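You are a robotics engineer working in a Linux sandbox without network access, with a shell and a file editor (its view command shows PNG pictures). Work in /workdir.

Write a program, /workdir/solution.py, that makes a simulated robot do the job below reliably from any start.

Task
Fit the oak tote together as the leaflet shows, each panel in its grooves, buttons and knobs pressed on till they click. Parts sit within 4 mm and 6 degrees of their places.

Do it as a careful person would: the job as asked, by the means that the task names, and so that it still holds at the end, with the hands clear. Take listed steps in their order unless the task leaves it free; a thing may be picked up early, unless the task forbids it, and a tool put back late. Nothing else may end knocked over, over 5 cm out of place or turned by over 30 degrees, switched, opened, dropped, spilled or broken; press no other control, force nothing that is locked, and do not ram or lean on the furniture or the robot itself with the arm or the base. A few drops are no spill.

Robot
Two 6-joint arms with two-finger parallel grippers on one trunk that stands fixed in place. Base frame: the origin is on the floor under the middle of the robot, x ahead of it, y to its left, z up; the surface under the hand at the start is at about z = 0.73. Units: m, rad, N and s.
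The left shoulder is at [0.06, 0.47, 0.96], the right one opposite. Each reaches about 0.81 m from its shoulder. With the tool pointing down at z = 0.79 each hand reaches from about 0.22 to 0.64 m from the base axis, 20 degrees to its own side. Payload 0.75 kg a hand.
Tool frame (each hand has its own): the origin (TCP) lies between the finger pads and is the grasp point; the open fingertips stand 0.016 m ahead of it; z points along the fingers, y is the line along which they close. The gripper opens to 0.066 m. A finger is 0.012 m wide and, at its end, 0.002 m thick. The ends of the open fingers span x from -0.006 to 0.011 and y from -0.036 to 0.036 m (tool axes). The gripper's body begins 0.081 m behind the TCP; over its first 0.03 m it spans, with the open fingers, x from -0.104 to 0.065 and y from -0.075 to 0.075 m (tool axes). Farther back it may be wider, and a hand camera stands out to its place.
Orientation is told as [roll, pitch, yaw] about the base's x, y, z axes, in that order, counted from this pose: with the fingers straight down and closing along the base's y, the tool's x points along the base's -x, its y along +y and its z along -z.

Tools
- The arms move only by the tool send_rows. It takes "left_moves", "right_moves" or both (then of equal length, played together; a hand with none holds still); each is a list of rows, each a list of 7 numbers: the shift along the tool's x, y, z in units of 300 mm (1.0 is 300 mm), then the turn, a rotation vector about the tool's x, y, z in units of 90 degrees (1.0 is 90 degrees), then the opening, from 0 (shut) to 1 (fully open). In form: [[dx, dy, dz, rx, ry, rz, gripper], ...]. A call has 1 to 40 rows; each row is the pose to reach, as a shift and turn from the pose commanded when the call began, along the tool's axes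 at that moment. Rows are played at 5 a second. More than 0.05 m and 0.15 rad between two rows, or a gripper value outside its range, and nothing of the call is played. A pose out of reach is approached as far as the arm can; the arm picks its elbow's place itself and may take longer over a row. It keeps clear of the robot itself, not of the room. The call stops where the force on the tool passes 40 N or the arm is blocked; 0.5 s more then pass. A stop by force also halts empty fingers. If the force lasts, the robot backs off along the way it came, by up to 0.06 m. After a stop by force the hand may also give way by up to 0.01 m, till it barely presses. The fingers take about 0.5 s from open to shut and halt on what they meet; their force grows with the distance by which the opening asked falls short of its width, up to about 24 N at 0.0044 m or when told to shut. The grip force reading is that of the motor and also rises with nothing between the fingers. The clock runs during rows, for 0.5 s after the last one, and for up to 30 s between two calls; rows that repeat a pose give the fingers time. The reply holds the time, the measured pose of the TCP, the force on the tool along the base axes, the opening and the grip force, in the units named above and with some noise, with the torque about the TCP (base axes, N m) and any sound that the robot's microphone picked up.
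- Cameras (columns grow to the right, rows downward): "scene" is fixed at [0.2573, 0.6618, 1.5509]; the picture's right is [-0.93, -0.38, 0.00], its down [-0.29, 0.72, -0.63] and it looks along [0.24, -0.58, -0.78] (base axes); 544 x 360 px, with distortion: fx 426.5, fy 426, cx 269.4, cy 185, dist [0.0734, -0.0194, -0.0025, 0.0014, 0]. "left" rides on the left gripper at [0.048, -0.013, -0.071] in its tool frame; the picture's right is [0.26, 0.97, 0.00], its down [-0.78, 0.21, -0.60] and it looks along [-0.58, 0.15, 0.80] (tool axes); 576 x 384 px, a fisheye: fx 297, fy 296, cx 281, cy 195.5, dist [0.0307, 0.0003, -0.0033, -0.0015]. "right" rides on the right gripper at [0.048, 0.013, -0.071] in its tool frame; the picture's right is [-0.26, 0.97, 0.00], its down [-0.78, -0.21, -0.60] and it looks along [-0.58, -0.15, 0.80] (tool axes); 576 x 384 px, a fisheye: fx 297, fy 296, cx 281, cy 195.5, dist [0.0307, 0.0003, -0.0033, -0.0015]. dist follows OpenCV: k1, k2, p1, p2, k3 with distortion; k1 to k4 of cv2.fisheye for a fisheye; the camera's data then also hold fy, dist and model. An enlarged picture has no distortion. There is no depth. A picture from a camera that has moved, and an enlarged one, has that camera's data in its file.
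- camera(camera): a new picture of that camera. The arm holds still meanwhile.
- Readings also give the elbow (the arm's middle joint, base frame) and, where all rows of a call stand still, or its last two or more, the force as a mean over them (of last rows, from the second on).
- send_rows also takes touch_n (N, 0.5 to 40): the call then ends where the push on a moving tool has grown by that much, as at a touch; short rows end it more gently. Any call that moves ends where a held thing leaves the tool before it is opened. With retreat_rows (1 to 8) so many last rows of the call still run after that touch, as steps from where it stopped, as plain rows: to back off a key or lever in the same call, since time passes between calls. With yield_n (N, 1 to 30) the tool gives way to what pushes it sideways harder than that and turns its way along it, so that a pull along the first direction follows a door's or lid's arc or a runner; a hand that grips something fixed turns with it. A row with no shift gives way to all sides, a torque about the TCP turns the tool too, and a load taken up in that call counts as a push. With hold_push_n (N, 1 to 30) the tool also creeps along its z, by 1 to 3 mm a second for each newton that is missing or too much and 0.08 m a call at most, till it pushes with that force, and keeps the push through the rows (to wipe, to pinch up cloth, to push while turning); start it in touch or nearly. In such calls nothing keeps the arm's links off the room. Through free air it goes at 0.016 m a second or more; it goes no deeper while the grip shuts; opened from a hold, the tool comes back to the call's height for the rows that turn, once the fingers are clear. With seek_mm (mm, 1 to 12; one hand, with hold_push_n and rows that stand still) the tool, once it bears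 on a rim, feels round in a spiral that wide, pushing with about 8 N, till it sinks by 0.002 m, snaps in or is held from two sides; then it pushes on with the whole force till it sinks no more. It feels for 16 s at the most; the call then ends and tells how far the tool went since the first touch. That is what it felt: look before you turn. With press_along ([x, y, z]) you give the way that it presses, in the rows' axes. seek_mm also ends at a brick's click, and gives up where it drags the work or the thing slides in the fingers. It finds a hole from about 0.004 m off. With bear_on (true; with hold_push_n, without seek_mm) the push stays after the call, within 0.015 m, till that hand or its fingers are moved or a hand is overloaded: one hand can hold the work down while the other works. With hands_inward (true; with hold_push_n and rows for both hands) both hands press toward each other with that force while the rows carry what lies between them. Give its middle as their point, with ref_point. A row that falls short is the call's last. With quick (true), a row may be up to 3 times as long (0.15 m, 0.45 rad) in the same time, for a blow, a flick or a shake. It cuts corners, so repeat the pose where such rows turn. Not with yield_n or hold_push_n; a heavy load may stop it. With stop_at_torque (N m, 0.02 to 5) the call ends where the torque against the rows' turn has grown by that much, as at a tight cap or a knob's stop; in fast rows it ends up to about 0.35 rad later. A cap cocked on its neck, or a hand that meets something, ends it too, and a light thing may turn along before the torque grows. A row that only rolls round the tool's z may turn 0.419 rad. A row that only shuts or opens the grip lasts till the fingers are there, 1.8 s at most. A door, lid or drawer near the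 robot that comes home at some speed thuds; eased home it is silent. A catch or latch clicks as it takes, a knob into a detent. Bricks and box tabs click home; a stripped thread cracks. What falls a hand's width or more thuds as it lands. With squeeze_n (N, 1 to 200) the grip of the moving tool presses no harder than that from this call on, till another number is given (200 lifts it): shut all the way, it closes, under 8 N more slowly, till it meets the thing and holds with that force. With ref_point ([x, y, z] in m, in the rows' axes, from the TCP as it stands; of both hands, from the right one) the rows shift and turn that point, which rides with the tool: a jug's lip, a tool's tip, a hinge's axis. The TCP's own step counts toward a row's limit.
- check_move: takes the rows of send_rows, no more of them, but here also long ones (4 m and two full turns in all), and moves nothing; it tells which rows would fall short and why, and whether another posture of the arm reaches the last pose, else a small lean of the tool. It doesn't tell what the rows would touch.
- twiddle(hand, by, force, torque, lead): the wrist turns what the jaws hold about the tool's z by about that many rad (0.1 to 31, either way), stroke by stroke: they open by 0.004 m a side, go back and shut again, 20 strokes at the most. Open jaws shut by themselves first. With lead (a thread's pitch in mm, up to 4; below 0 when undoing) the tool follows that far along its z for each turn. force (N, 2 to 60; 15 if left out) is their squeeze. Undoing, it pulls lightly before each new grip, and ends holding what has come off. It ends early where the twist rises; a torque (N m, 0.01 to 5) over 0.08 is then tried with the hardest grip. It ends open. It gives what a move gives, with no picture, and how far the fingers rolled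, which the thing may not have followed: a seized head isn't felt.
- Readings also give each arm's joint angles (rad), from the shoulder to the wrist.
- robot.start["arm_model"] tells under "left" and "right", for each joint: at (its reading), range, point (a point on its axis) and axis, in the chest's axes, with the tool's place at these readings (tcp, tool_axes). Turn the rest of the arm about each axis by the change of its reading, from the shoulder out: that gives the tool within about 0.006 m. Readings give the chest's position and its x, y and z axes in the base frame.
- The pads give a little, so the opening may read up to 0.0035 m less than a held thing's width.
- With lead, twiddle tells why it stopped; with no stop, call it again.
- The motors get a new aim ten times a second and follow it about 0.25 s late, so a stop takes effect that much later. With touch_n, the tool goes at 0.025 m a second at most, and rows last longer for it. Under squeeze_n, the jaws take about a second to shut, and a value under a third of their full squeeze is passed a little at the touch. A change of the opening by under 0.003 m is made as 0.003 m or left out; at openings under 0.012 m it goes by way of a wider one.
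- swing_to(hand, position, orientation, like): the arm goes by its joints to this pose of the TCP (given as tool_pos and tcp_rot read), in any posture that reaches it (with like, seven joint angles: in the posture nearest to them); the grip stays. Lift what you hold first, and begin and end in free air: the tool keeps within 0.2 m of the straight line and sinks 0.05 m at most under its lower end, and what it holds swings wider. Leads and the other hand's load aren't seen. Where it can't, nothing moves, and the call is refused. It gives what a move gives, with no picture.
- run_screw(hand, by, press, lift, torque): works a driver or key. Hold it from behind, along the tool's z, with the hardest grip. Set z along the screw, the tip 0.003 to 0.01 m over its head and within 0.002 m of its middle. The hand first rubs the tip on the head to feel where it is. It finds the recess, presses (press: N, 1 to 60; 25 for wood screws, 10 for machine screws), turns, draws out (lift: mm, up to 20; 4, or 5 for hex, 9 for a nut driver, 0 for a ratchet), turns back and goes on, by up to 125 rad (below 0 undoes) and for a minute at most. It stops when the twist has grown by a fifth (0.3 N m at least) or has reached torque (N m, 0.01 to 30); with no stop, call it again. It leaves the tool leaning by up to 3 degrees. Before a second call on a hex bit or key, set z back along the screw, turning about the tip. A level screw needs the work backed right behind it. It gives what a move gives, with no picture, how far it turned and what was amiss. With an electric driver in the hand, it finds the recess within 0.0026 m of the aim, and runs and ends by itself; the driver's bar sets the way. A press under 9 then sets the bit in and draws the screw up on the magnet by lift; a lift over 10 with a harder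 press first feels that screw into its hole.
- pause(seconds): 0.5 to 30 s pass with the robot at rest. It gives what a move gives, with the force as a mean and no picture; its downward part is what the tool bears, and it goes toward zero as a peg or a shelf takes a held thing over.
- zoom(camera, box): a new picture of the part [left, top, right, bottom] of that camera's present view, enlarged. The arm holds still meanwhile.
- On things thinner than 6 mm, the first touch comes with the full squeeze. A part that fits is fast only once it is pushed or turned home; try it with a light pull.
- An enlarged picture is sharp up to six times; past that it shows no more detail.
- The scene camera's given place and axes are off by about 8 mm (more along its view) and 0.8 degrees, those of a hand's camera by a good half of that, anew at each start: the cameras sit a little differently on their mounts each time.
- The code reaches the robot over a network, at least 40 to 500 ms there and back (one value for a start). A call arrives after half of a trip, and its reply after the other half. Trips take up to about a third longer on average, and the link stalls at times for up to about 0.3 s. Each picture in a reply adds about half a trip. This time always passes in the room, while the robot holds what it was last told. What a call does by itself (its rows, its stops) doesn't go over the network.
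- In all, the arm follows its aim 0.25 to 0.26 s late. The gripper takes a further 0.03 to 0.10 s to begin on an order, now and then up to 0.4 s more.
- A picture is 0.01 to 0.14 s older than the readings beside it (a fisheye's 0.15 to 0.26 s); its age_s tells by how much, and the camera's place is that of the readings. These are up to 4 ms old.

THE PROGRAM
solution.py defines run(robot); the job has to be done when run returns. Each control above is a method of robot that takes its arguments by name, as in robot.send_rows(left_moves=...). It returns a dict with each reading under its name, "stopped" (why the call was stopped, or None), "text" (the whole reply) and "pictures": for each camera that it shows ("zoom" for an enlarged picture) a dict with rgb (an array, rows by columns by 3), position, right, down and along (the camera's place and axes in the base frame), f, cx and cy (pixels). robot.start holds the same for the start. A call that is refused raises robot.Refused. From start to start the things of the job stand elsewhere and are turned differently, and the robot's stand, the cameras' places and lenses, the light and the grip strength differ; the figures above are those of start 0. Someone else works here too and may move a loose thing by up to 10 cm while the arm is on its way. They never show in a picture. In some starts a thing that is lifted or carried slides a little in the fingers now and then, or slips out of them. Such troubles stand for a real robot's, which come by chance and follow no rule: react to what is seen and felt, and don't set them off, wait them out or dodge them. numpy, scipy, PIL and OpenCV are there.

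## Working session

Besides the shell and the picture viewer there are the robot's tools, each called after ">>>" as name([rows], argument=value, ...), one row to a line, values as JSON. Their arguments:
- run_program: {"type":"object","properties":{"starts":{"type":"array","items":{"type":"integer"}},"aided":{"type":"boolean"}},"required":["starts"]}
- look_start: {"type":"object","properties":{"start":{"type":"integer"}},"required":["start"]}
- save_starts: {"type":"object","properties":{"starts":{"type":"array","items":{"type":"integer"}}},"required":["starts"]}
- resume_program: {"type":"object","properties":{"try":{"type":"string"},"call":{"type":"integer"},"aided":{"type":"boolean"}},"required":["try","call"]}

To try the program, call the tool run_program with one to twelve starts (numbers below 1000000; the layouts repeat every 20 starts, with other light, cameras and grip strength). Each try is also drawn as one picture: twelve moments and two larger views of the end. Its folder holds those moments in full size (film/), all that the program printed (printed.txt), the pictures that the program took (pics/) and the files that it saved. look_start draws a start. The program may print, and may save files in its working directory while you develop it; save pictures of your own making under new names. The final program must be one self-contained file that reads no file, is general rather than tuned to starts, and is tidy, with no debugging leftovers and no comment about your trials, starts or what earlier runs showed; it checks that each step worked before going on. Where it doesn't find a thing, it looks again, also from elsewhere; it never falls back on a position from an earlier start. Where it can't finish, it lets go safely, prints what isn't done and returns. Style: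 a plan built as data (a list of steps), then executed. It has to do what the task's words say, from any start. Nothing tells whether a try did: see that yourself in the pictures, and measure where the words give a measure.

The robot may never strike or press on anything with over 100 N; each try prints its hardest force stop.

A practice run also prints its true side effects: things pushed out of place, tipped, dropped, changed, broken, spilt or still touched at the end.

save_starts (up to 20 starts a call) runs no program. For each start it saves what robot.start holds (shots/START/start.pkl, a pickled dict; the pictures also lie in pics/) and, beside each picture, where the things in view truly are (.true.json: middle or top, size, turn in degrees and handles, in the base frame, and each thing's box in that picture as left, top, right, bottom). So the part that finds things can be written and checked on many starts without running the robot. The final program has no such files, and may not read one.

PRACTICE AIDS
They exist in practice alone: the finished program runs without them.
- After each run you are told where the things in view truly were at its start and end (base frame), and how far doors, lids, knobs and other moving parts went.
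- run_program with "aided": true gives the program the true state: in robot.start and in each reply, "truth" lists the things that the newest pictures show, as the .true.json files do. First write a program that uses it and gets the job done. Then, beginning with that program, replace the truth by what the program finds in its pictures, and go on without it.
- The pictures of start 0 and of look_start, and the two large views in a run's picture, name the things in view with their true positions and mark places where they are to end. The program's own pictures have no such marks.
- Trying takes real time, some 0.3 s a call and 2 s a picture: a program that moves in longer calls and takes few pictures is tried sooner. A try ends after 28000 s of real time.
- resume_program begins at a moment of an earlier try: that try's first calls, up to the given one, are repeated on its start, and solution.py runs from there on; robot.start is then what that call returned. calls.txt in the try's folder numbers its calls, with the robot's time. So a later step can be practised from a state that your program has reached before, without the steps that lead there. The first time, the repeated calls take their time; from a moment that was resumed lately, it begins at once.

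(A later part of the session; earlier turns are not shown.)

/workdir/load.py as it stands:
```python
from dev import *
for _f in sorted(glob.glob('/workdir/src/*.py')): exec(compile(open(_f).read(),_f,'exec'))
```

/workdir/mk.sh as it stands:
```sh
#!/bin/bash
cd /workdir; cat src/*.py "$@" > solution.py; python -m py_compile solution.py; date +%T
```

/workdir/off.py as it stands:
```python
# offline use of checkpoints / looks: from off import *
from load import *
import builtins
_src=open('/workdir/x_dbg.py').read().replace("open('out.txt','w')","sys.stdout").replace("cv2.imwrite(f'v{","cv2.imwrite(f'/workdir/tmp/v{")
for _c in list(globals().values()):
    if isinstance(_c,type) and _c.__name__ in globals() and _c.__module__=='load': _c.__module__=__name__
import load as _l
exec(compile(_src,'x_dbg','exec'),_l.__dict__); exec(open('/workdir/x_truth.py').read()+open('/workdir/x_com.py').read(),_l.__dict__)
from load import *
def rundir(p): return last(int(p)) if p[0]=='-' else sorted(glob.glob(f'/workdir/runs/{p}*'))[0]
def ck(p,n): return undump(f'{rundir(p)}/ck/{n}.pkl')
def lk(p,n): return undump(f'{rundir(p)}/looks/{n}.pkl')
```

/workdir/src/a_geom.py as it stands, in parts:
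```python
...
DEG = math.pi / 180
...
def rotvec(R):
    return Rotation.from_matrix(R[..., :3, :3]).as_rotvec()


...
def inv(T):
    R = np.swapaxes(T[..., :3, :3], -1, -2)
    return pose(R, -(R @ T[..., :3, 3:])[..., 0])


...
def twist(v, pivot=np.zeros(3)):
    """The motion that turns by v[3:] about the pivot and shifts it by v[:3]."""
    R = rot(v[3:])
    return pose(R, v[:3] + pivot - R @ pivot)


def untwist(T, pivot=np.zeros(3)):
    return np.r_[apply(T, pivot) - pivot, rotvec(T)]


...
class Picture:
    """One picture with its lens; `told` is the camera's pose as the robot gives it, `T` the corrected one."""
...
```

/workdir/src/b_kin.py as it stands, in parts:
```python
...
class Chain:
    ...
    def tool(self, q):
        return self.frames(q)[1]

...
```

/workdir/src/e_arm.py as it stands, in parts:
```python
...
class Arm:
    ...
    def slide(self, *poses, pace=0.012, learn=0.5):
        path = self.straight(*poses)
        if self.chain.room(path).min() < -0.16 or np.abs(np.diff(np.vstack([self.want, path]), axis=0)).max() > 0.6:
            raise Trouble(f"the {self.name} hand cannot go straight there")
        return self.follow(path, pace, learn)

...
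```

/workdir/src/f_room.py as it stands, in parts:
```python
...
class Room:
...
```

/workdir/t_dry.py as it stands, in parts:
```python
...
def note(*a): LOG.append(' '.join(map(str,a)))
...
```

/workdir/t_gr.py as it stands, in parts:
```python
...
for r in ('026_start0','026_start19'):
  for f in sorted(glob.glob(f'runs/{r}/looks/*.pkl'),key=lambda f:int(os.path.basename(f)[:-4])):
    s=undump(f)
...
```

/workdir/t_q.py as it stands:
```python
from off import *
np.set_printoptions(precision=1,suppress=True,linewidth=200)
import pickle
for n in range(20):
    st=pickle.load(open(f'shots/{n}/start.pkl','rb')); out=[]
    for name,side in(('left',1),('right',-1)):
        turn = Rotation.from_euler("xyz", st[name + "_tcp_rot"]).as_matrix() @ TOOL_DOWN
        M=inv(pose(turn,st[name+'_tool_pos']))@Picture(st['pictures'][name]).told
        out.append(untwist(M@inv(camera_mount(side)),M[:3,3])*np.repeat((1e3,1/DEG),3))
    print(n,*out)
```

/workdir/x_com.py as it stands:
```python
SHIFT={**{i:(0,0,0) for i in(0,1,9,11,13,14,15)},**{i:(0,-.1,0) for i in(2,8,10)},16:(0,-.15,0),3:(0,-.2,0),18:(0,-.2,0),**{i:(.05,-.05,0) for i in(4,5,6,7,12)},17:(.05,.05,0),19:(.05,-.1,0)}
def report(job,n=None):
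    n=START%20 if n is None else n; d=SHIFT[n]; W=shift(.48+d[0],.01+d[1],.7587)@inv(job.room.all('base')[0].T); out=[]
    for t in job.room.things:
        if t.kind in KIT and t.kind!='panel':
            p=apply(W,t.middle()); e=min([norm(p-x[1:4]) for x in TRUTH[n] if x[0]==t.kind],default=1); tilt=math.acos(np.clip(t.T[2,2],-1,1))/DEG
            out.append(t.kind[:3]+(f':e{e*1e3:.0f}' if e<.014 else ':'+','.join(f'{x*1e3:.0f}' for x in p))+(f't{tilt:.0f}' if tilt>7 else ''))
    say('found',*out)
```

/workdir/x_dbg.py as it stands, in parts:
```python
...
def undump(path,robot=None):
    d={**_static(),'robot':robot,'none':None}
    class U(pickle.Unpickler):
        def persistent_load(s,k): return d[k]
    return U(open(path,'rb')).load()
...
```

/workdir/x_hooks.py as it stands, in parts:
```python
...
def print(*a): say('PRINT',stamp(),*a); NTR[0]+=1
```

```bash
cd /workdir && export OMP_NUM_THREADS=1 OPENBLAS_NUM_THREADS=1 && sed -i 's/for n in range(20)/for n in (80,83,93,94,95)/' t_q.py && python t_q.py; cat > t_q2.py <<'E'
from off import *
np.set_printoptions(precision=1,suppress=True,linewidth=200)
import glob
for r in sorted(glob.glob('runs/03[25]_start*')):
    r=r[5:]; seen={}
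    for f in sorted(glob.glob(f'runs/{r}/looks/*.pkl'),key=lambda f:int(f.split('/')[-1][:-4]))[:24:3]:
        s=undump(f)
        for p in s.pics:
            seen.setdefault(p.arm.name,[]).append(untwist(inv(p.arm.tool())@p.arm.tool(p.q),np.zeros(3))*np.repeat((1e3,1/DEG),3))
    print(r,*[np.median(seen[k],0) for k in ('left','right') if k in seen])
E
python t_q2.py; cat src/b_kin.py | head -90
```

```text
80 [-1.1  0.3  0.4  0.   0.1  0. ] [-0.7 -0.2 -0.8  0.1  0.   0. ]
83 [-1.  -0.6  0.7  0.1 -0.1  0. ] [-0.4 -0.6 -0.8  0.2 -0.1 -0. ]
93 [ 0.  -0.5  0.7 -0.   0.  -0. ] [-0.1 -0.2 -0.7  0.1  0.1  0.1]
94 [ 0.2  1.   0.8 -0.1 -0.  -0.1] [-2.2 -0.5  2.2  0.   0.  -0.1]
95 [-0.9  0.3  0.7 -0.1  0.1  0.1] [-0.1 -0.2 -0.5  0.   0.1  0.1]
032_start48 [ 0.7 -0.4  0.4  0.   0.  -0. ] [-0.7  0.1 -0.6  0.   0.   0. ]
032_start49 [-0.4 -0.4  1.2 -0.   0.1  0. ] [-0.7  0.  -0.4 -0.  -0.   0.1]
032_start56 [-0.7  0.6  1.  -0.1 -0.1 -0. ] [-0.6 -0.5 -0.4  0.1 -0.  -0.1]
032_start60 [ 0.4 -0.4  0.6 -0.1  0.   0.1] [-1.2  0.2 -0.7  0.  -0.   0. ]
032_start61 [-0.5  0.6  1.   0.  -0.   0.1] [-0.9  0.2  0.1  0.  -0.  -0. ]
032_start62 [ 0.4  0.8  0.6 -0.   0.1  0. ] [-0.2  0.2  0.1 -0.  -0.  -0. ]
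032_start64 [ 0.1 -0.6  0.8 -0.1  0.   0. ] [-0.6  0.3 -0.1  0.  -0.  -0. ]
032_start65 [-0.   0.8  0.6 -0.1 -0.1 -0. ] [-1.4  0.  -0.1  0.  -0.  -0.1]
032_start72 [-0.3  0.9  0.8 -0.  -0.1  0. ] [-1.2  0.7  0.3  0.1 -0.  -0.2]
032_start79 [-0.2  0.3  1.1 -0.   0.  -0. ] [-1.1  0.8  0.4 -0.1 -0.1 -0.1]
035_start80 [ 0.2  0.8  0.8 -0.  -0.   0.1] [-1.1 -0.1 -0.2  0.1  0.   0. ]
035_start83 [-0.6  0.7  1.2 -0.1 -0.1  0. ] [-1.  -0.5 -0.3  0.2  0.1 -0. ]
035_start86 [ 0.3  0.4  0.2  0.1 -0.1  0. ] [-0.9 -0.6  0.2  0.1  0.  -0. ]
035_start87 [-0.3  1.2  1.3 -0.1  0.  -0. ] [-1.  -0.3  0.2 -0.   0.  -0.1]
035_start90 [ 0.3  0.6  0.6  0.  -0.   0. ] [-0.8 -0.4 -0.5  0.1  0.   0. ]
035_start91 [-0.2  0.8  0.8 -0.1 -0.   0. ] [-0.7  0.6  0.3 -0.   0.   0. ]
035_start93 [-0.7 -0.2  1.  -0.   0.   0. ] [-0.5 -0.2 -0.3  0.   0.1 -0. ]
035_start94 [ 1.1  0.4  0.9 -0.1 -0.   0.1] [-3.2 -0.9  2.7 -0.  -0.  -0. ]
035_start95 [-0.5  0.8  0.9 -0.   0.1  0. ] [-0.9 -0.4 -0.3 -0.  -0.   0.1]
035_start98 [ 0.1  1.1  1.  -0.   0.1 -0. ] [-0.4 -0.3 -0.6 -0.  -0.  -0. ]


# --------------------------------------------------------------------------------------
# Kinematics of one arm (waist, shoulder, elbow, ball wrist) and distances between boxes
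# --------------------------------------------------------------------------------------
JOINTS = [0, 1, 3, 4, 5, 6]


class Chain:
    """All methods take arrays of postures or poses as well as single ones."""

    def __init__(self, model, chest):
        at = np.array(model["at"])[JOINTS]
        points = np.array(model["point"])[JOINTS] + chest
        axes = unit(np.array(model["axis"])[JOINTS])
        self.range = np.array(model["range"])[JOINTS]
        self.shoulder = points[1]
        self.upper, self.fore = norm(points[2] - points[1]), norm(points[4] - points[2])
        self.hand = norm(np.array(model["tcp"]) + chest - points[4])
        self.crank = math.asin(np.dot(np.cross(EZ, unit(points[2] - points[1])), axes[1])) - at[1]
        self.sense = float(np.sign(axes[0][2]))

    def frames(self, q):
        """Poses of the forearm (at the elbow) and of the tool, and the six joints' axes."""
        q = np.asarray(q, float)
        R0 = about(2, self.sense * q[..., 0])
        R1 = R0 @ about(1, q[..., 1] + self.crank)
        R2 = R0 @ about(1, q[..., 1] + q[..., 2])
        R3 = R2 @ about(2, self.sense * q[..., 3])
        R4 = R3 @ about(1, q[..., 4])
        R5 = R4 @ about(2, self.sense * q[..., 5])
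        elbow = self.shoulder + R1[..., 2] * self.upper
        tcp = elbow + R2[..., 2] * self.fore + R5[..., 2] * self.hand
        axes = [R0[..., 2] * self.sense, R0[..., 1], R0[..., 1], R2[..., 2] * self.sense, R3[..., 1],
                R4[..., 2] * self.sense]
        return pose(R2, elbow), pose(R5, tcp), np.stack(axes, -2)

    def tool(self, q):
        return self.frames(q)[1]

    def jacobian(self, q):
        """How each joint moves the tool: shift of the TCP and turn, in base axes."""
        fore, tool, axes = self.frames(q)
        wrist = tool[:3, 3] - tool[:3, 2] * self.hand
        points = np.array([self.shoulder, self.shoulder, fore[:3, 3], wrist, wrist, wrist])
        return np.vstack([np.cross(axes, tool[:3, 3] - points).T, axes.T])

    def solve(self, T):
        """Joint angles for tool poses; a pose beyond reach gives a straight elbow."""
        w = T[..., :3, 3] - self.hand * T[..., :3, 2] - self.shoulder
        a, b = self.upper, self.fore
        d = np.clip(np.linalg.norm(w, axis=-1), 0.05, a + b - 1e-9)
        bend = math.pi - np.arccos((a * a + b * b - d * d) / (2 * a * b))
        lean = (np.arctan2(np.hypot(w[..., 0], w[..., 1]), w[..., 2])
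                - np.arccos((a * a + d * d - b * b) / (2 * a * d)))
        heading = np.arctan2(w[..., 1], w[..., 0])
        M = np.swapaxes(about(2, heading) @ about(1, lean + bend), -1, -2) @ T[..., :3, :3]
        return np.stack([heading * self.sense, lean - self.crank, bend + self.crank,
                         np.arctan2(M[..., 1, 2], M[..., 0, 2]) * self.sense, np.arccos(np.clip(M[..., 2, 2], -1, 1)),
                         np.arctan2(M[..., 2, 1], -M[..., 2, 0]) * self.sense], -1)

    def room(self, q):
        """The angle left, less a reserve, to a straight elbow or wrist, or to a joint's end, where it reads -0.08."""
        ends = np.minimum(q - self.range[:, 0], self.range[:, 1] - q).min(-1) - 0.04
        return np.min([ends, 2 * ends, q[..., 2] - self.crank - 0.22, q[..., 4] - 0.22], 0)


class Boxes:
    """Oriented boxes: poses T (..., n, 4, 4) and half sizes (n, 3)."""

    def __init__(self, T=np.zeros((0, 4, 4)), half=np.zeros((0, 3))):
        self.T, self.half = T, half

    @staticmethod
    def between(corners):
        """From pairs of lowest and highest corners."""
        corners = np.array(corners, float).reshape(-1, 2, 3)
        return Boxes(pose(None, corners.mean(1)), np.abs(corners[:, 1] - corners[:, 0]) / 2)

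    def at(self, T):
        return Boxes(T[..., None, :, :] @ self.T, self.half)

    def __add__(self, other):
        lead = np.broadcast_shapes(self.T.shape[:-3], other.T.shape[:-3])
        return Boxes(np.concatenate([np.broadcast_to(b.T, lead + b.T.shape[-3:]) for b in (self, other)], -3),
                     np.vstack([self.half, other.half]))

    def bounds(self):
        return self.T[..., :3, 3], (np.abs(self.T[..., :3, :3]) @ self.half[..., None])[..., 0]
```

```bash
cd /workdir && export OMP_NUM_THREADS=1 OPENBLAS_NUM_THREADS=1; cat x_dbg.py | head -70; cat > t_q2.py <<'E'
from off import *
np.set_printoptions(precision=2,suppress=True,linewidth=200)
import glob
for r in ['035_start94','035_start93','035_start83','035_start87','032_start72']:
    seen={}
    for f in sorted(glob.glob(f'runs/{r}/looks/*.pkl'),key=lambda f:int(f.split('/')[-1][:-4]))[:70]:
        s=undump(f)
        for p in s.pics:
            A,B=p.arm.chain.tool(p.arm.q),p.arm.chain.tool(p.q)
            seen.setdefault(p.arm.name,[]).append((A[:3,:3],(B-A)[:3,3]*1e3,rotvec(inv(A)@B)*1e3))
    for k,v in seen.items():
        M=np.vstack([np.c_[np.eye(3),R] for R,_,_ in v]); y=np.concatenate([d for _,d,_ in v])
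        x=np.linalg.lstsq(M,y,rcond=None)[0]
        print(r,k,len(v),'base',x[:3],'tool',x[3:],'res',(y-M@x).reshape(-1,3).std(0),'rot',np.mean([w for *_,w in v],0),np.std([w for *_,w in v],0))
E
python t_q2.py
```

```text
import builtins, pickle, time, os, io, glob, traceback
OUT=open('out.txt','w')
def say(*a,**k): builtins.print(*a,**k,file=OUT); OUT.flush()
np.set_printoptions(precision=1,suppress=True,linewidth=200)
def tw(v): return np.r_[v[:3]*1e3,v[3:]/DEG]
START=int(os.getcwd().split('start')[-1]) if 'start' in os.getcwd() else 0
NSH=[0]
def show(name,pic,movers,solids=()):
    im=pic.rgb.copy()
    for col,m in zip([(0,255,0),(0,255,255),(255,0,255),(255,255,0)]*19,movers):
        P,uv,n,ids=edge_points(pic,[m],[x for x in movers if x is not m]+list(solids),100000)
        u=np.round(uv).astype(int); im[u[:,1],u[:,0]]=col
    NSH[0]+=1; cv2.putText(im,f'{NSH[0]} {name}',(4,16),0,.55,(255,255,255),1)
    cv2.imwrite(f'v{NSH[0]:03d}.jpg',im[...,::-1],[1,92]); return NSH[0]
def gname(G):
    z=G[:3,2]; return f'p{np.round(apply(G,PINCH)*1e3)} az{math.degrees(math.atan2(z[1],z[0])):.0f} t{math.degrees(math.acos(-z[2])):.0f}'
def extra(r): return [l for l in r['text'].split('\n') if l and not l.startswith(('t:','left_','right_','chest','left j','right j'))]
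def brief(arm):
    r=arm.reply; n=arm.name
    return f"F{r[n+'_contact_force']} gap {r[n+'_finger_gap']*1e3:.1f}"
class Proxy:
    def __init__(s,robot,n=0): s.r=robot; s.n=n; s.start=robot.start; s.Refused=robot.Refused; s.t=0
    def __getattr__(s,name):
        def call(**k):
            r=getattr(s.r,name)(**k); s.n+=1; s.t=r.get('t',s.t)
            if name in('send_rows','pause') and (extra(r) or r['stopped']): say(f'   !! call {s.n}',r['stopped'],extra(r))
            return r
        return call
def _static():
    d={'cls:'+k:v for k,v in globals().items() if isinstance(v,type) and v.__module__==Thing.__module__}
    d.update({'shape:'+k:v for k,v in SHAPES.items()}); d.update({f'f{k}':v for k,v in enumerate(FINGERS)}); d.update({'step:'+s.name:s for s in PLAN}); return d
def dump(obj,path):
    ids={id(v):k for k,v in _static().items()}
    class P(pickle.Pickler):
        def persistent_id(s,o):
            if type(o) is Proxy: return 'robot'
            if isinstance(o,np.ndarray) and o.ndim==3 and o.dtype==np.float32 and o.size>1e5: return 'none'
            return ids.get(id(o))
    with open(path,'wb') as f: P(f).dump(obj)
def undump(path,robot=None):
    d={**_static(),'robot':robot,'none':None}
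    class U(pickle.Unpickler):
        def persistent_load(s,k): return d[k]
    return U(open(path,'rb')).load()
def hook(cls,name):
    def deco(f):
        old=getattr(cls,name); setattr(cls,name,lambda *a,**k:f(old,*a,**k))
    return deco
ROB=[None]
def stamp(): return f'[{ROB[0].n} t{ROB[0].t:.0f} cpu{time.process_time():.0f} m{__import__('resource').getrusage(0).ru_maxrss//1000}]'
def checkpoint(job,tag):
    os.makedirs('ck',exist_ok=True); dump(job,f'ck/{ROB[0].n}.pkl'); say(stamp(),'CHECKPOINT',tag)
035_start94 left 70 base [ 7.02 -1.37 -2.06] tool [ 3.8   1.35 -7.18] res [1.81 1.44 4.98] rot [ 0.31 -2.86  1.15] [5.71 4.81 6.91]
035_start94 right 70 base [0.35 0.64 1.1 ] tool [-2.15 -0.45  3.18] res [0.36 0.23 0.45] rot [ 0.06 -0.39 -0.39] [0.94 0.72 0.96]
035_start93 left 70 base [ 0.18 -1.14  0.07] tool [ 0.12 -0.22  0.74] res [0.51 0.78 0.74] rot [ 0.32 -0.57 -0.08] [2.06 1.3  1.28]
035_start93 right 70 base [0.25 0.1  0.62] tool [0.16 0.22 0.15] res [0.43 0.74 0.94] rot [ 0.41  0.62 -0.28] [1.38 1.84 1.27]
035_start83 right 70 base [ 0.95 -0.11  0.59] tool [0.21 0.72 0.25] res [0.44 1.42 1.53] rot [ 1.49  0.33 -2.28] [3.64 2.74 2.48]
035_start83 left 70 base [ 0.69 -0.41 -0.1 ] tool [-0.44  0.06  0.58] res [0.34 0.28 1.78] rot [-1.04 -1.85  0.33] [1.43 1.72 2.71]
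035_start87 right 70 base [ 0.71  0.29 -3.81] tool [-1.64 -0.08 -2.97] res [0.8  0.83 2.21] rot [ 0.09  1.21 -2.67] [1.6  2.99 4.07]
035_start87 left 70 base [ 1.12 -0.24 -1.22] tool [-0.83  0.03  0.04] res [0.35 0.51 0.7 ] rot [-0.57 -0.2  -0.31] [1.24 1.19 0.9 ]
032_start72 right 70 base [0.59 0.04 1.14] tool [0.04 0.12 0.83] res [0.47 0.77 1.23] rot [ 1.47  0.06 -0.88] [1.31 1.75 3.1 ]
032_start72 left 70 base [ 1.09 -0.18 -0.5 ] tool [-0.2  -0.1   0.17] res [0.43 0.63 1.01] rot [-1.08 -1.79 -0.12] [1.18 1.35 1.27]
```

```bash
cd /workdir && cat > x_e3.py <<'E'
def run(robot):
    np.set_printoptions(precision=2,suppress=True,linewidth=200)
    room=Room(robot)
    for arm in room.arms:
        T0=arm.tool()
        for k,(d,w) in enumerate([((0,0,0),(0,0,0)),((0.05,0,-0.03),(0,-0.5,0)),((0.1,0.03*arm.side,-0.08),(0.4,-0.5,0.6)),((0.1,0.03*arm.side,-0.08),(-0.4,-0.3,-0.9)),((0,0,0),(0,0,0))]):
            if k: arm.slide(twist(np.r_[d,w],T0[:3,3])@T0)
            A=arm.chain.tool(arm.q)
            for j in range(2):
                r=robot.zoom(camera=arm.name,box=[200,150,350,170]) if j else robot.camera(camera=arm.name)
                if k==0 and arm.side==1: print(list(r), repr(r['text'][:600]))
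                pic=Picture(r['pictures']['zoom' if j else arm.name]); B=pic.told@inv(arm.told_mount)
                out=[(B-A)[:3,3]*1e3,(inv(A)@B)[:3,3]*1e3,rotvec(inv(A)@B)*1e3]
                if arm.name+'_tool_pos' in r:
                    arm.note(r); C=arm.chain.tool(arm.q); out+=['now',(B-C)[:3,3]*1e3,(inv(C)@B)[:3,3]*1e3,rotvec(inv(C)@B)*1e3]
                print(arm.name,k,j,*out)
E
./mk.sh x_e3.py
```

```text
08:58:45
```

>>> run_program(starts=[94,83])

```text
start 94: the program crashed; ended at 45 s after 23 calls; force stops 0; side effects: none; picture: runs/037_start94/film.png
truly, at the start (base frame, m): corner post middle [0.485, 0.332, 0.787], turned 103.0 degrees; corner post middle [0.683, 0.207, 0.747], turned -73.0 degrees; corner post middle [0.306, 0.312, 0.787], turned 78.0 degrees; corner post middle [0.349, 0.082, 0.787], turned -26.0 degrees; tall post middle [0.52, 0.225, 0.835], turned -90.0 degrees; tall post middle [0.52, 0.291, 0.835], turned -90.0 degrees; ply panel middle [0.335, -0.23, 0.778], turned -90.0 degrees; ply panel middle [0.381, -0.23, 0.778], turned -90.0 degrees; ply panel middle [0.427, -0.23, 0.778], turned -90.0 degrees; ply panel middle [0.473, -0.23, 0.778], turned -90.0 degrees; ply panel middle [0.519, -0.23, 0.778], turned -90.0 degrees; ply panel middle [0.565, -0.23, 0.778], turned -90.0 degrees; carrying bar middle [0.297, -0.028, 0.749], turned -79.0 degrees; red button middle [0.606, 0.386, 0.748], turned -141.0 degrees; red button middle [0.592, 0.089, 0.748], turned 173.0 degrees; red button middle [0.602, 0.293, 0.748], turned 9.0 degrees
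truly, at the end (base frame, m): corner post middle [0.485, 0.332, 0.787], turned 103.0 degrees; corner post middle [0.683, 0.207, 0.747], turned -73.0 degrees; corner post middle [0.306, 0.312, 0.787], turned 78.0 degrees; corner post middle [0.349, 0.082, 0.787], turned -26.0 degrees; tall post middle [0.52, 0.225, 0.835], turned -90.0 degrees; tall post middle [0.52, 0.291, 0.835], turned -90.0 degrees; ply panel middle [0.381, -0.23, 0.778], turned -90.0 degrees; ply panel middle [0.427, -0.23, 0.778], turned -90.0 degrees; ply panel middle [0.473, -0.23, 0.778], turned -90.0 degrees; ply panel middle [0.519, -0.23, 0.778], turned -90.0 degrees; ply panel middle [0.565, -0.23, 0.778], turned -90.0 degrees; carrying bar middle [0.297, -0.028, 0.749], turned -79.0 degrees; red button middle [0.606, 0.386, 0.748], turned -141.0 degrees; red button middle [0.592, 0.089, 0.748], turned 173.0 degrees; red button middle [0.588, 0.235, 0.748], turned -65.0 degrees; red button middle [0.602, 0.293, 0.748], turned 9.0 degrees
['stopped', 'text', 'taken', 'pictures'] 'taken'
left 0 0 [-0.23  1.08 -0.81] [0.22 1.07 0.81] [-1.15 -0.47 -0.88]
['stopped', 'text', '3.74 times; it has an f, cx and cy of its own', 'pictures'] '3.74 times; it has an f, cx and cy of its own'
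left 0 1 [-0.23  1.08 -0.81] [0.22 1.08 0.81] [-1.2  -0.46 -0.88]
left 1 0 [ 0.09  0.99 -0.59] [0.2  0.99 0.56] [ 0.52 -0.62 -0.51]
left 1 1 [ 0.09  0.99 -0.59] [0.2  0.99 0.56] [ 0.56 -0.62 -0.49]
left 2 0 [-0.01  1.24 -0.35] [-0.35  0.87  0.88] [-2.17  0.06 -0.82]
left 2 1 [-0.01  1.14 -0.35] [-0.3   0.8   0.83] [-2.13  0.05 -0.85]
left 3 0 [ 0.22  0.64 -0.7 ] [0.6  0.68 0.36] [-0.36 -0.26 -0.01]
left 3 1 [ 0.32  0.64 -0.7 ] [0.54 0.76 0.37] [-0.39 -0.24  0.04]
left 4 0 [ 0.02  0.61 -0.63] [-0.03  0.6   0.63] [-0.69 -0.61 -0.91]
left 4 1 [ 0.04  0.61 -0.62] [-0.04  0.6   0.62] [-0.66 -0.76 -0.91]
right 0 0 [ 2.16 -0.51 -2.7 ] [-2.19 -0.48  2.68] [-1.08 -0.27 -1.28]
right 0 1 [ 2.16 -0.51 -2.7 ] [-2.19 -0.48  2.68] [-1.08 -0.27 -1.28]
right 1 0 [ 3.95 -0.43 -0.75] [-3.14 -0.42  2.51] [ 0.48 -0.45 -0.76]
right 1 1 [ 3.85 -0.43 -0.75] [-3.05 -0.42  2.46] [ 0.48 -0.45 -0.76]
right 2 0 [ 3.33  2.37 -0.73] [-3.01 -0.4   2.83] [1.1  1.18 0.66]
right 2 1 [ 3.33  2.37 -0.84] [-2.96 -0.42  2.91] [1.12 1.23 0.65]
Traceback (most recent call last):
  File "solution.py", line 2687, in run
    if k: arm.slide(twist(np.r_[d,w],T0[:3,3])@T0)
          ~~~~~~~~~^^^^^^^^^^^^^^^^^^^^^^^^^^^^^^^
  File "solution.py", line 910, in slide
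    raise Trouble(f"the {self.name} hand cannot go straight there")
<run_path>.Trouble: the right hand cannot go straight there

start 83: the program ran to its end; ended at 66 s after 30 calls; force stops 0; side effects: none; picture: runs/037_start83/film.png
truly, at the start (base frame, m): corner post middle [0.366, -0.27, 0.787], turned -29.0 degrees; corner post middle [0.347, -0.05, 0.752], turned -16.0 degrees; corner post middle [0.606, -0.094, 0.787], turned -8.0 degrees; corner post middle [0.545, 0.186, 0.787], turned -72.0 degrees; tall post middle [0.52, 0.025, 0.835], turned -90.0 degrees; tall post middle [0.52, 0.091, 0.835], turned -90.0 degrees; ply panel middle [0.335, -0.43, 0.778], turned -90.0 degrees; ply panel middle [0.381, -0.43, 0.778], turned -90.0 degrees; ply panel middle [0.427, -0.43, 0.778], turned -90.0 degrees; ply panel middle [0.473, -0.43, 0.778], turned -90.0 degrees; ply panel middle [0.519, -0.43, 0.778], turned -90.0 degrees; ply panel middle [0.565, -0.43, 0.778], turned -90.0 degrees; carrying bar middle [0.255, -0.076, 0.743], turned -89.0 degrees; red button middle [0.285, 0.14, 0.748], turned -174.0 degrees; red button middle [0.605, 0.072, 0.748], turned 90.0 degrees; red button middle [0.463, 0.218, 0.745], turned 152.0 degrees
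truly, at the end (base frame, m): corner post middle [0.366, -0.27, 0.787], turned -29.0 degrees; corner post middle [0.347, -0.05, 0.752], turned -16.0 degrees; corner post middle [0.606, -0.094, 0.787], turned -8.0 degrees; corner post middle [0.545, 0.186, 0.787], turned -72.0 degrees; tall post middle [0.52, 0.025, 0.835], turned -90.0 degrees; tall post middle [0.52, 0.091, 0.835], turned -90.0 degrees; ply panel middle [0.335, -0.43, 0.778], turned -90.0 degrees; ply panel middle [0.381, -0.43, 0.778], turned -90.0 degrees; ply panel middle [0.427, -0.43, 0.778], turned -90.0 degrees; ply panel middle [0.473, -0.43, 0.778], turned -90.0 degrees; ply panel middle [0.519, -0.43, 0.778], turned -90.0 degrees; ply panel middle [0.565, -0.43, 0.778], turned -90.0 degrees; carrying bar middle [0.255, -0.076, 0.743], turned -89.0 degrees; red button middle [0.285, 0.14, 0.748], turned -174.0 degrees; red button middle [0.605, 0.072, 0.748], turned 90.0 degrees; red button middle [0.463, 0.218, 0.745], turned 152.0 degrees
['stopped', 'text', 'taken', 'pictures'] 'taken'
left 0 0 [ 1.07 -0.69 -0.7 ] [-1.08 -0.7   0.67] [ 1.01 -1.25  0.48]
['stopped', 'text', '3.74 times; it has an f, cx and cy of its own', 'pictures'] '3.74 times; it has an f, cx and cy of its own'
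left 0 1 [ 1.07 -0.69 -0.7 ] [-1.08 -0.7   0.67] [ 1.02 -1.26  0.45]
left 1 0 [ 1.04 -0.39 -0.49] [-0.7  -0.4   0.91] [ 0.13 -1.96 -0.62]
left 1 1 [ 1.04 -0.39 -0.49] [-0.7  -0.4   0.91] [ 0.15 -1.96 -0.58]
left 2 0 [ 1.11 -0.22 -0.86] [-0.24 -1.05  0.93] [ 1.04  0.33 -1.1 ]
left 2 1 [ 1.19 -0.2  -0.86] [-0.3  -1.08  0.96] [ 0.81  0.42 -1.47]
left 3 0 [ 0.79 -0.85 -0.86] [-0.71  0.32  1.22] [-0.6  -2.14  0.64]
left 3 1 [ 0.89 -0.85 -0.86] [-0.76  0.4   1.23] [-0.6  -2.14  0.64]
left 4 0 [ 0.71 -0.74 -0.74] [-0.73 -0.76  0.71] [-0.15 -1.83 -0.48]
left 4 1 [ 0.71 -0.74 -0.74] [-0.73 -0.76  0.71] [-0.15 -1.83 -0.48]
right 0 0 [ 0.51 -0.72  0.78] [-0.5  -0.72 -0.79] [ 4.46 -2.7  -1.08]
right 0 1 [ 0.51 -0.72  0.78] [-0.5  -0.72 -0.79] [ 4.46 -2.7  -1.08]
right 1 0 [ 0.21 -0.7   1.34] [-0.82 -0.7  -1.08] [ 1.27 -1.09 -0.44]
right 1 1 [ 0.21 -0.7   1.34] [-0.82 -0.7  -1.08] [ 1.27 -1.09 -0.44]
right 2 0 [ 0.84 -0.52  1.  ] [-0.92 -0.7  -0.81] [ 1.41 -0.13 -0.99]
right 2 1 [ 0.84 -0.52  1.  ] [-0.92 -0.7  -0.81] [ 1.41 -0.13 -0.99]
right 3 0 [ 0.35 -1.01  1.04] [-1.33 -0.5  -0.44] [ 1.14 -1.25  1.14]
right 3 1 [ 0.35 -1.01  1.04] [-1.33 -0.5  -0.44] [ 1.12 -1.27  1.17]
right 4 0 [ 0.47 -0.69  1.24] [-0.44 -0.69 -1.24] [ 2.29 -1.53  0.77]
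right 4 1 [ 0.47 -0.69  1.24] [-0.44 -0.69 -1.24] [ 2.29 -1.53  0.77]
```

```bash
cd /workdir && cp -r src bak/src_c11a && cat src/d_kit.py | sed -n 1,130p; grep -n "\.q\b" src/f_room.py src/g_*.py | cut -c1-190; grep -n "def best_fit" -A14 src/g_*.py; grep -n "def cap_poses" -A25 src/g_*.py
```

```text
# --------------------------------------------------------------------------------------
# The kit's parts and the hand
# --------------------------------------------------------------------------------------
POST_HALF, TENON_HALF, TENON_LENGTH, PEG_RADIUS = 12.85 * MM, 5.9 * MM, 16.2 * MM, 4.7 * MM
GROOVE_HALF, GROOVE_DEPTH = 3.35 * MM, 5.8 * MM
CORNER_BODY, CORNER_TOP, TALL_BODY, TALL_TOP = 71.2 * MM, 80.8 * MM, 139.6 * MM, 168.8 * MM
PANEL_HALF = np.array([49.9, 2.9, 34.6]) * MM
BAR_HALF, BAR_NECK, BAR_HOLE = np.array([73, 13, 9.6]) * MM, 43.5 * MM, 5 * MM
BASE_HALF, BOARD, HOLE_HALF, PITCH = np.array([78, 136]) * MM, 19.5 * MM, 6.75 * MM, 116 * MM
MAT, MAT_HALF, STAND_HALF = 9.2 * MM, np.array([178.5, 398]) * MM, np.array([110.2, 54.4]) * MM
BUTTON_PROFILE = np.array([(15.1, 0), (15.9, 0.8), (15.9, 11.7), (12.8, 16), (7.7, 17.9)]) * MM
KNOB_PROFILE = np.array([(12.4, 0), (13.4, 1), (13.4, 20), (10.4, 23.9), (5.4, 25.9)]) * MM
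CAP_HOLE = 5.5 * MM
SLOTS = [upright(np.array([46 * k - 115, 0, 39.3]) * MM, math.pi / 2) for k in range(6)]
HOLES = [(x * PITCH / 2, y * PITCH) for x in (-1, 1) for y in (-1, 0, 1)]


def post_shape(grooves, body, top):
    """Origin at the shoulder above the tenon; `grooves` numbers the sides, counted from +x."""
    h, w, d, t, r = POST_HALF, GROOVE_HALF, GROOVE_DEPTH, TENON_HALF, PEG_RADIUS
    shape, outline = Shape(2 * MM), []
    for k in range(4):
        R = about(2, k * math.pi / 2)
        side = [(h, -h), (h, -w), (h - d, -w), (h - d, w), (h, w)] if k in grooves else [(h, -h)]
        outline += [tuple(R[:2, :2] @ p) for p in side]
        for a, b in [(-h, -w), (w, h)] if k in grooves else [(-h, h)]:
            corners = np.array([R @ (h - d - MM, a, 0), R @ (h, b, body)])
            shape.core(corners.min(0), corners.max(0))
    shape.prism(outline, 0, body).core((d - h, d - h, 0), (h - d, h - d, body)).fill((-h, -h, 0), (h, h, body))
    for corner in square(0, 0, t):
        shape.line((*corner, 1.3 * MM - TENON_LENGTH), (*corner, 0))
    shape.loop(square(0, 0, t), 0).loop(square(0, 0, t - 0.5 * MM), 0.5 * MM - TENON_LENGTH)
    shape.core((0.5 * MM - t, 0.5 * MM - t, -TENON_LENGTH), (t - 0.5 * MM, t - 0.5 * MM, 0))
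    shape.fill((-t, -t, -TENON_LENGTH), (t, t, 0)).fill((-r, -r, body), (r, r, top)).ring(0, 0, top, r - 1.2 * MM)
    return shape.lathe([(r, body), (r, top - 1.2 * MM), (r - 1.2 * MM, top)])


def bar_shape():
    shape, (x, y, z) = Shape(2 * MM), BAR_HALF
    for side in (-1, 1):
        lo, hi = sorted((side * BAR_NECK, side * x))
        shape.block((lo, -y, -z), (hi, y, z))
        for face in (-z, z):
            shape.ring(side * PITCH / 2, 0, face, BAR_HOLE)
    return shape.core((-BAR_NECK, 2 * MM - y, 2 * MM - z), (BAR_NECK, y - 2 * MM, z - 2 * MM)).fill(
        (-BAR_NECK, -y, -z), (BAR_NECK, y, z))


def cap_shape(profile):
    """A button or knob; origin in the middle of its underside."""
    shape, (r, h) = Shape(1.5 * MM).lathe(profile).ring(0, 0, 0, CAP_HOLE), profile.max(0)
    slab = Boxes.between([(-0.92 * r, -0.39 * r, 0), (0.92 * r, 0.39 * r, h)])
    for k in range(4):
        shape.bulk += slab.at(upright((0, 0, 0), k * math.pi / 4))
    return shape


def board_shape(half, holes, hole):
    """Origin in the middle of the top face."""
    shape = Shape(4 * MM).block((-half[0], -half[1], -BOARD), (half[0], half[1], 0))
    shape.spacing = 1.5 * MM
    for x, y in holes:
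        shape.loop(square(x, y, hole), 0)
    return shape


def rack_shape(filled):
    """Origin on the mat under the middle of the row of panels."""
    shape, half = Shape(2 * MM), PANEL_HALF[[1, 0, 2]]
    for slot in SLOTS if filled else ():
        shape.block(slot[:3, 3] - half, slot[:3, 3] + half)
    cuts = [-129.5] + [-115 + 46 * k + side * 3.5 for k in range(6) for side in (-1, 1)] + [129.5]
    for y in (-34.8, 34.8):
        for a, b in zip(cuts[::2], cuts[1::2]):
            shape.block(np.array([a, y - 8.3, 0]) * MM, np.array([b, y + 8.3, 21]) * MM)
    shape.bulk = Boxes.between(np.array([[(-129.5, y - 8.3, 0), (129.5, y + 8.3, 21)] for y in (-34.8, 34.8)]) * MM)
    return shape


def leaflet_shape():
    """Origin in the middle of the lower edge; z runs up the sheet and x points behind it."""
    shape, corners = Shape(5 * MM), [(0, -0.21, 0), (0, 0.21, 0), (0, 0.21, 0.297), (0, -0.21, 0.297)]
    for k in range(4):
        shape.line(corners[k - 1], corners[k])
    return shape.core((0, -0.21, 0), (0.002, 0.21, 0.297)).fill((0, -0.212, -0.005), (0.06, 0.212, 0.3))


GROOVES = {"tall post": (0, 2), "corner post": (0, 1)}
SHAPES = {
    "mat": Shape(5 * MM).loop(square(0, 0, *MAT_HALF), 0).core((*-MAT_HALF, -MAT), (*MAT_HALF, 0)).fill(
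        (*-MAT_HALF, -0.04), (*MAT_HALF, 0)),
    "leaflet": leaflet_shape(),
    "base": board_shape(BASE_HALF, HOLES, HOLE_HALF),
    "stand": board_shape(STAND_HALF, [(x * 85 * MM, y * 33 * MM) for x in (-1, 0, 1) for y in (-1, 1)], HOLE_HALF),
    "rack": rack_shape(False),
    "full rack": rack_shape(True),
    "tall post": post_shape(GROOVES["tall post"], TALL_BODY, TALL_TOP),
    "corner post": post_shape(GROOVES["corner post"], CORNER_BODY, CORNER_TOP),
    "panel": Shape(3 * MM).block(-PANEL_HALF, PANEL_HALF),
    "bar": bar_shape(),
    "button": cap_shape(BUTTON_PROFILE),
    "knob": cap_shape(KNOB_PROFILE),
}

FULL_GAP = 66 * MM
FINGER_BOXES = np.array([[(-5, 0, 8), (11, 5, 16)], [(-8, 0, -2), (12, 9.5, 8)], [(-12, 0, -13), (15, 14.5, -2)],
                         [(-20, 0, -33), (22, 24, -13)], [(-29, 0, -73), (29, 30, -33)]]) * MM
FINGER_CORNERS = np.array([(-1.1, 0, 16), (8.5, 0, 16), (8.5, 2.2, 16), (-1.1, 2.2, 16), (14.4, 14.5, -13),
                           (-21.3, 5.5, -40), (-28, 6.5, -48), (28, 6.5, -50), (21, 24, -33), (-19, 24, -33),
                           (26, 30, -72), (-24, 30, -72), (26, 7, -72), (-24, 7, -72)]) * MM
FINGER_EDGES = np.array([[(-1.1, 0, 16), (8.5, 0, 16)], [(-1.1, 0, 16), (-21.3, 5.5, -40)],
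                         [(8.5, 2.15, 16), (14.4, 14.5, -13)]]) * MM
FINGERS = [Shape(MM).hull(FINGER_CORNERS * (1, side, 1)) for side in (-1, 1)]
BODY_BOXES = np.array([[(-25, -77, -103), (28, 77, -72)], [(36, -28, -92), (67, 28, -66)],
                       [(20, -25, -112), (55, 25, -80)], [(-106, -27, -135), (-20, 27, -82)],
                       [(-40, -42, -230), (40, 42, -100)]]) * MM
FOREARM = Shape(MM).block((-0.035, -0.035, 0), (0.035, 0.035, 0.3))
BODY = Shape(MM)
for lowest, highest in BODY_BOXES:
    BODY.core(lowest, highest).fill(lowest, highest)


def hand_boxes(gap):
    """The hand for one opening, or for an array of them."""
    fingers = (Boxes.between(FINGER_BOXES * (1, side, 1)).at(pose(None, np.multiply.outer(gap, side * EY / 2))) for side in (1, -1))
    return sum(fingers, Boxes()) + BODY.bulk


src/f_room.py:61:            boxes += other.boxes(other.q, load=other.held not in without)
src/f_room.py:178:        if arm.boxes(arm.posture(np.array(poses))).gap(other.boxes(other.q), 0.06).min() < 0.05:
src/f_room.py:197:        solids, barred = self.solids() + worker.solids(worker.q), []
src/g_search.py:39:def best_fit(pics, solids, kind, poses, cov, guesses=30, count=6):
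src/g_search.py-40-    """Fits a thing near each pose to the pictures that show it best; gives the best share of edges found and its pose."""
src/g_search.py-41-    fits = []
src/g_search.py-42-    for T in poses:
src/g_search.py-43-        thing = Thing(kind, T)
src/g_search.py-44-        worth = [showing(pic, thing, solids) ** 2 * pic.f[0] / norm(thing.middle() - pic.T[:3, 3]) for pic in pics]
src/g_search.py-45-        some = [pics[k] for k in np.argsort(worth)[::-1][:count] if worth[k] > 0.15 * max(worth)]
src/g_search.py-46-        found = Fit(some, [thing.solid()], solids, thing.middle(), cov, guesses, 540 // max(len(some), 3))
src/g_search.py-47-        fits.append((found.score * min(1.0, 0.4 + 0.6 * len(some) / min(3, len(pics))), found.motion @ T))
src/g_search.py-48-    return max(fits, key=first)
src/g_search.py-49-
src/g_search.py-50-
src/g_search.py-51-def groove_signs(pic, post, solids):
src/g_search.py-52-    """For each side of a post: 1 if the picture shows a groove's dark stripe on it, -1 if it shows none, else 0."""
src/g_search.py-53-    eye, signs, solids = pic.T[:3, 3], np.zeros(4), solids + [(shape, pic.T @ T) for shape, T in pic.screens]
src/g_search.py:67:def cap_poses(room, kind, place):
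src/g_search.py-68-    """The ways in which a button or knob can rest at a place: flat, on its side, or tipped over an edge."""
src/g_search.py-69-    extent, poses = SHAPES[kind].extent, []
src/g_search.py-70-    supports = {room.support(place + (x, y, 0)) for x, y in square(0, 0, 7 * MM)}
src/g_search.py-71-    for R, support in itertools.product(CAP_TURNS, supports):
src/g_search.py-72-        middle = R[:, 2] * extent[:, 2].max() / 2
src/g_search.py-73-        poses.append(pose(R, (*(place - middle)[:2], support - (extent @ R[2]).min())))
src/g_search.py-74-    return poses
src/g_search.py-75-
src/g_search.py-76-
src/g_search.py-77-class Search:
src/g_search.py-78-    """Finds things in pictures from many sides, within a window of the table."""
src/g_search.py-79-
src/g_search.py-80-    def __init__(self, room, pics, lowest, highest):
src/g_search.py-81-        self.room, self.pics, self.view = room, pics, PlanView(pics, lowest, highest)
src/g_search.py-82-
src/g_search.py-83-    def best(self, kind, poses, cov, **options):
src/g_search.py-84-        return best_fit(self.pics, [one.solid() for one in self.room.standing()], kind, poses, cov, **options)
src/g_search.py-85-
src/g_search.py-86-    def fixture(self, kind, poses):
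src/g_search.py-87-        """The level thing that fits the pictures best near one of the poses."""
src/g_search.py-88-        _, T = self.best(kind, poses, spread((2, 2, 0.5), (0.1, 0.1, 0.7)), count=12)
src/g_search.py-89-        return Thing(kind, upright((*T[:2, 3], poses[0][2, 3]), yaw_of(T)))
src/g_search.py-90-
src/g_search.py-91-    def board(self, kind, z, half):
src/g_search.py-92-        return self.fixture(kind, [T for _, T in self.view.outlines(z, half, 2)])
```

```bash
cd /workdir && for r in runs/03[25]_start*; do echo -n "$r "; echo "fits $(grep -c '\] fit ' $r/out.txt) plunges $(grep -c plunged $r/out.txt) bores $(grep -c ' bore ' $r/out.txt) pushes $(grep -c '\] push ' $r/out.txt) $(grep '\] push ' $r/out.txt | awk '{printf "%s ", $6}')"; done; sed -n 150,185p src/a_geom.py
```

```text
runs/032_start48 fits 20 plunges 24 bores 8 pushes 2 30 30 
runs/032_start49 fits 19 plunges 27 bores 8 pushes 2 30 30 
runs/032_start56 fits 13 plunges 19 bores 1 pushes 0 
runs/032_start60 fits 19 plunges 23 bores 8 pushes 2 30 30 
runs/032_start61 fits 19 plunges 34 bores 8 pushes 2 30 30 
runs/032_start62 fits 15 plunges 22 bores 4 pushes 1 10.10149465501308 
runs/032_start64 fits 19 plunges 23 bores 8 pushes 2 30 30 
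runs/032_start65 fits 19 plunges 25 bores 8 pushes 2 30 30 
runs/032_start72 fits 14 plunges 35 bores 1 pushes 0 
runs/032_start79 fits 20 plunges 36 bores 8 pushes 2 30 30 
runs/035_start80 fits 21 plunges 28 bores 9 pushes 3 button knob knob 
runs/035_start83 fits 21 plunges 46 bores 8 pushes 2 knob knob 
runs/035_start86 fits 19 plunges 25 bores 8 pushes 2 knob knob 
runs/035_start87 fits 19 plunges 30 bores 8 pushes 2 knob knob 
runs/035_start90 fits 19 plunges 28 bores 8 pushes 2 knob knob 
runs/035_start91 fits 19 plunges 27 bores 8 pushes 2 knob knob 
runs/035_start93 fits 27 plunges 27 bores 5 pushes 0 
runs/035_start94 fits 12 plunges 55 bores 0 pushes 0 
runs/035_start95 fits 22 plunges 32 bores 7 pushes 1 knob 
runs/035_start98 fits 19 plunges 24 bores 9 pushes 3 panel panel knob 

class Picture:
    """One picture with its lens; `told` is the camera's pose as the robot gives it, `T` the corrected one."""

    def __init__(self, data):
        self.rgb = np.ascontiguousarray(data["rgb"])
        self.h, self.w = self.rgb.shape[:2]
        self.f = np.array([data["f"], data.get("fy", data["f"])], float)
        self.c = np.array([data["cx"], data["cy"]], float)
        self.fisheye = np.array(data["dist"], float) if data.get("model") == "fisheye" else None
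        self.told = pose(nearest_rotation(np.column_stack([data["right"], data["down"], data["along"]])),
                         data["position"])
        self.T = self.told.copy()
        self.screens = []
        self.tones = None

    def bent(self, t):
        k, t2 = self.fisheye, t * t
        return 1 + t2 * (k[0] + t2 * (k[1] + t2 * (k[2] + t2 * k[3])))

    def pixels(self, P):
        """Pixels of points given in the camera's frame."""
        P = np.asarray(P, float)
        if self.fisheye is None:
            return P[..., :2] / np.maximum(P[..., 2:], 1e-4) * self.f + self.c
        r = np.hypot(P[..., 0], P[..., 1]) + 1e-12
        t = np.minimum(np.arctan2(r, P[..., 2]), 1.6)
        return P[..., :2] * (t * self.bent(t) / r)[..., None] * self.f + self.c

    def rays(self, uv):
        """Unit directions, in the camera's frame, of pixels."""
        flat = (np.asarray(uv, float) - self.c) / self.f
        if self.fisheye is None:
            return unit(np.concatenate([flat, np.ones(flat.shape[:-1] + (1,))], -1))
        t = d = np.linalg.norm(flat, axis=-1) + 1e-12
        for _ in range(8):
```

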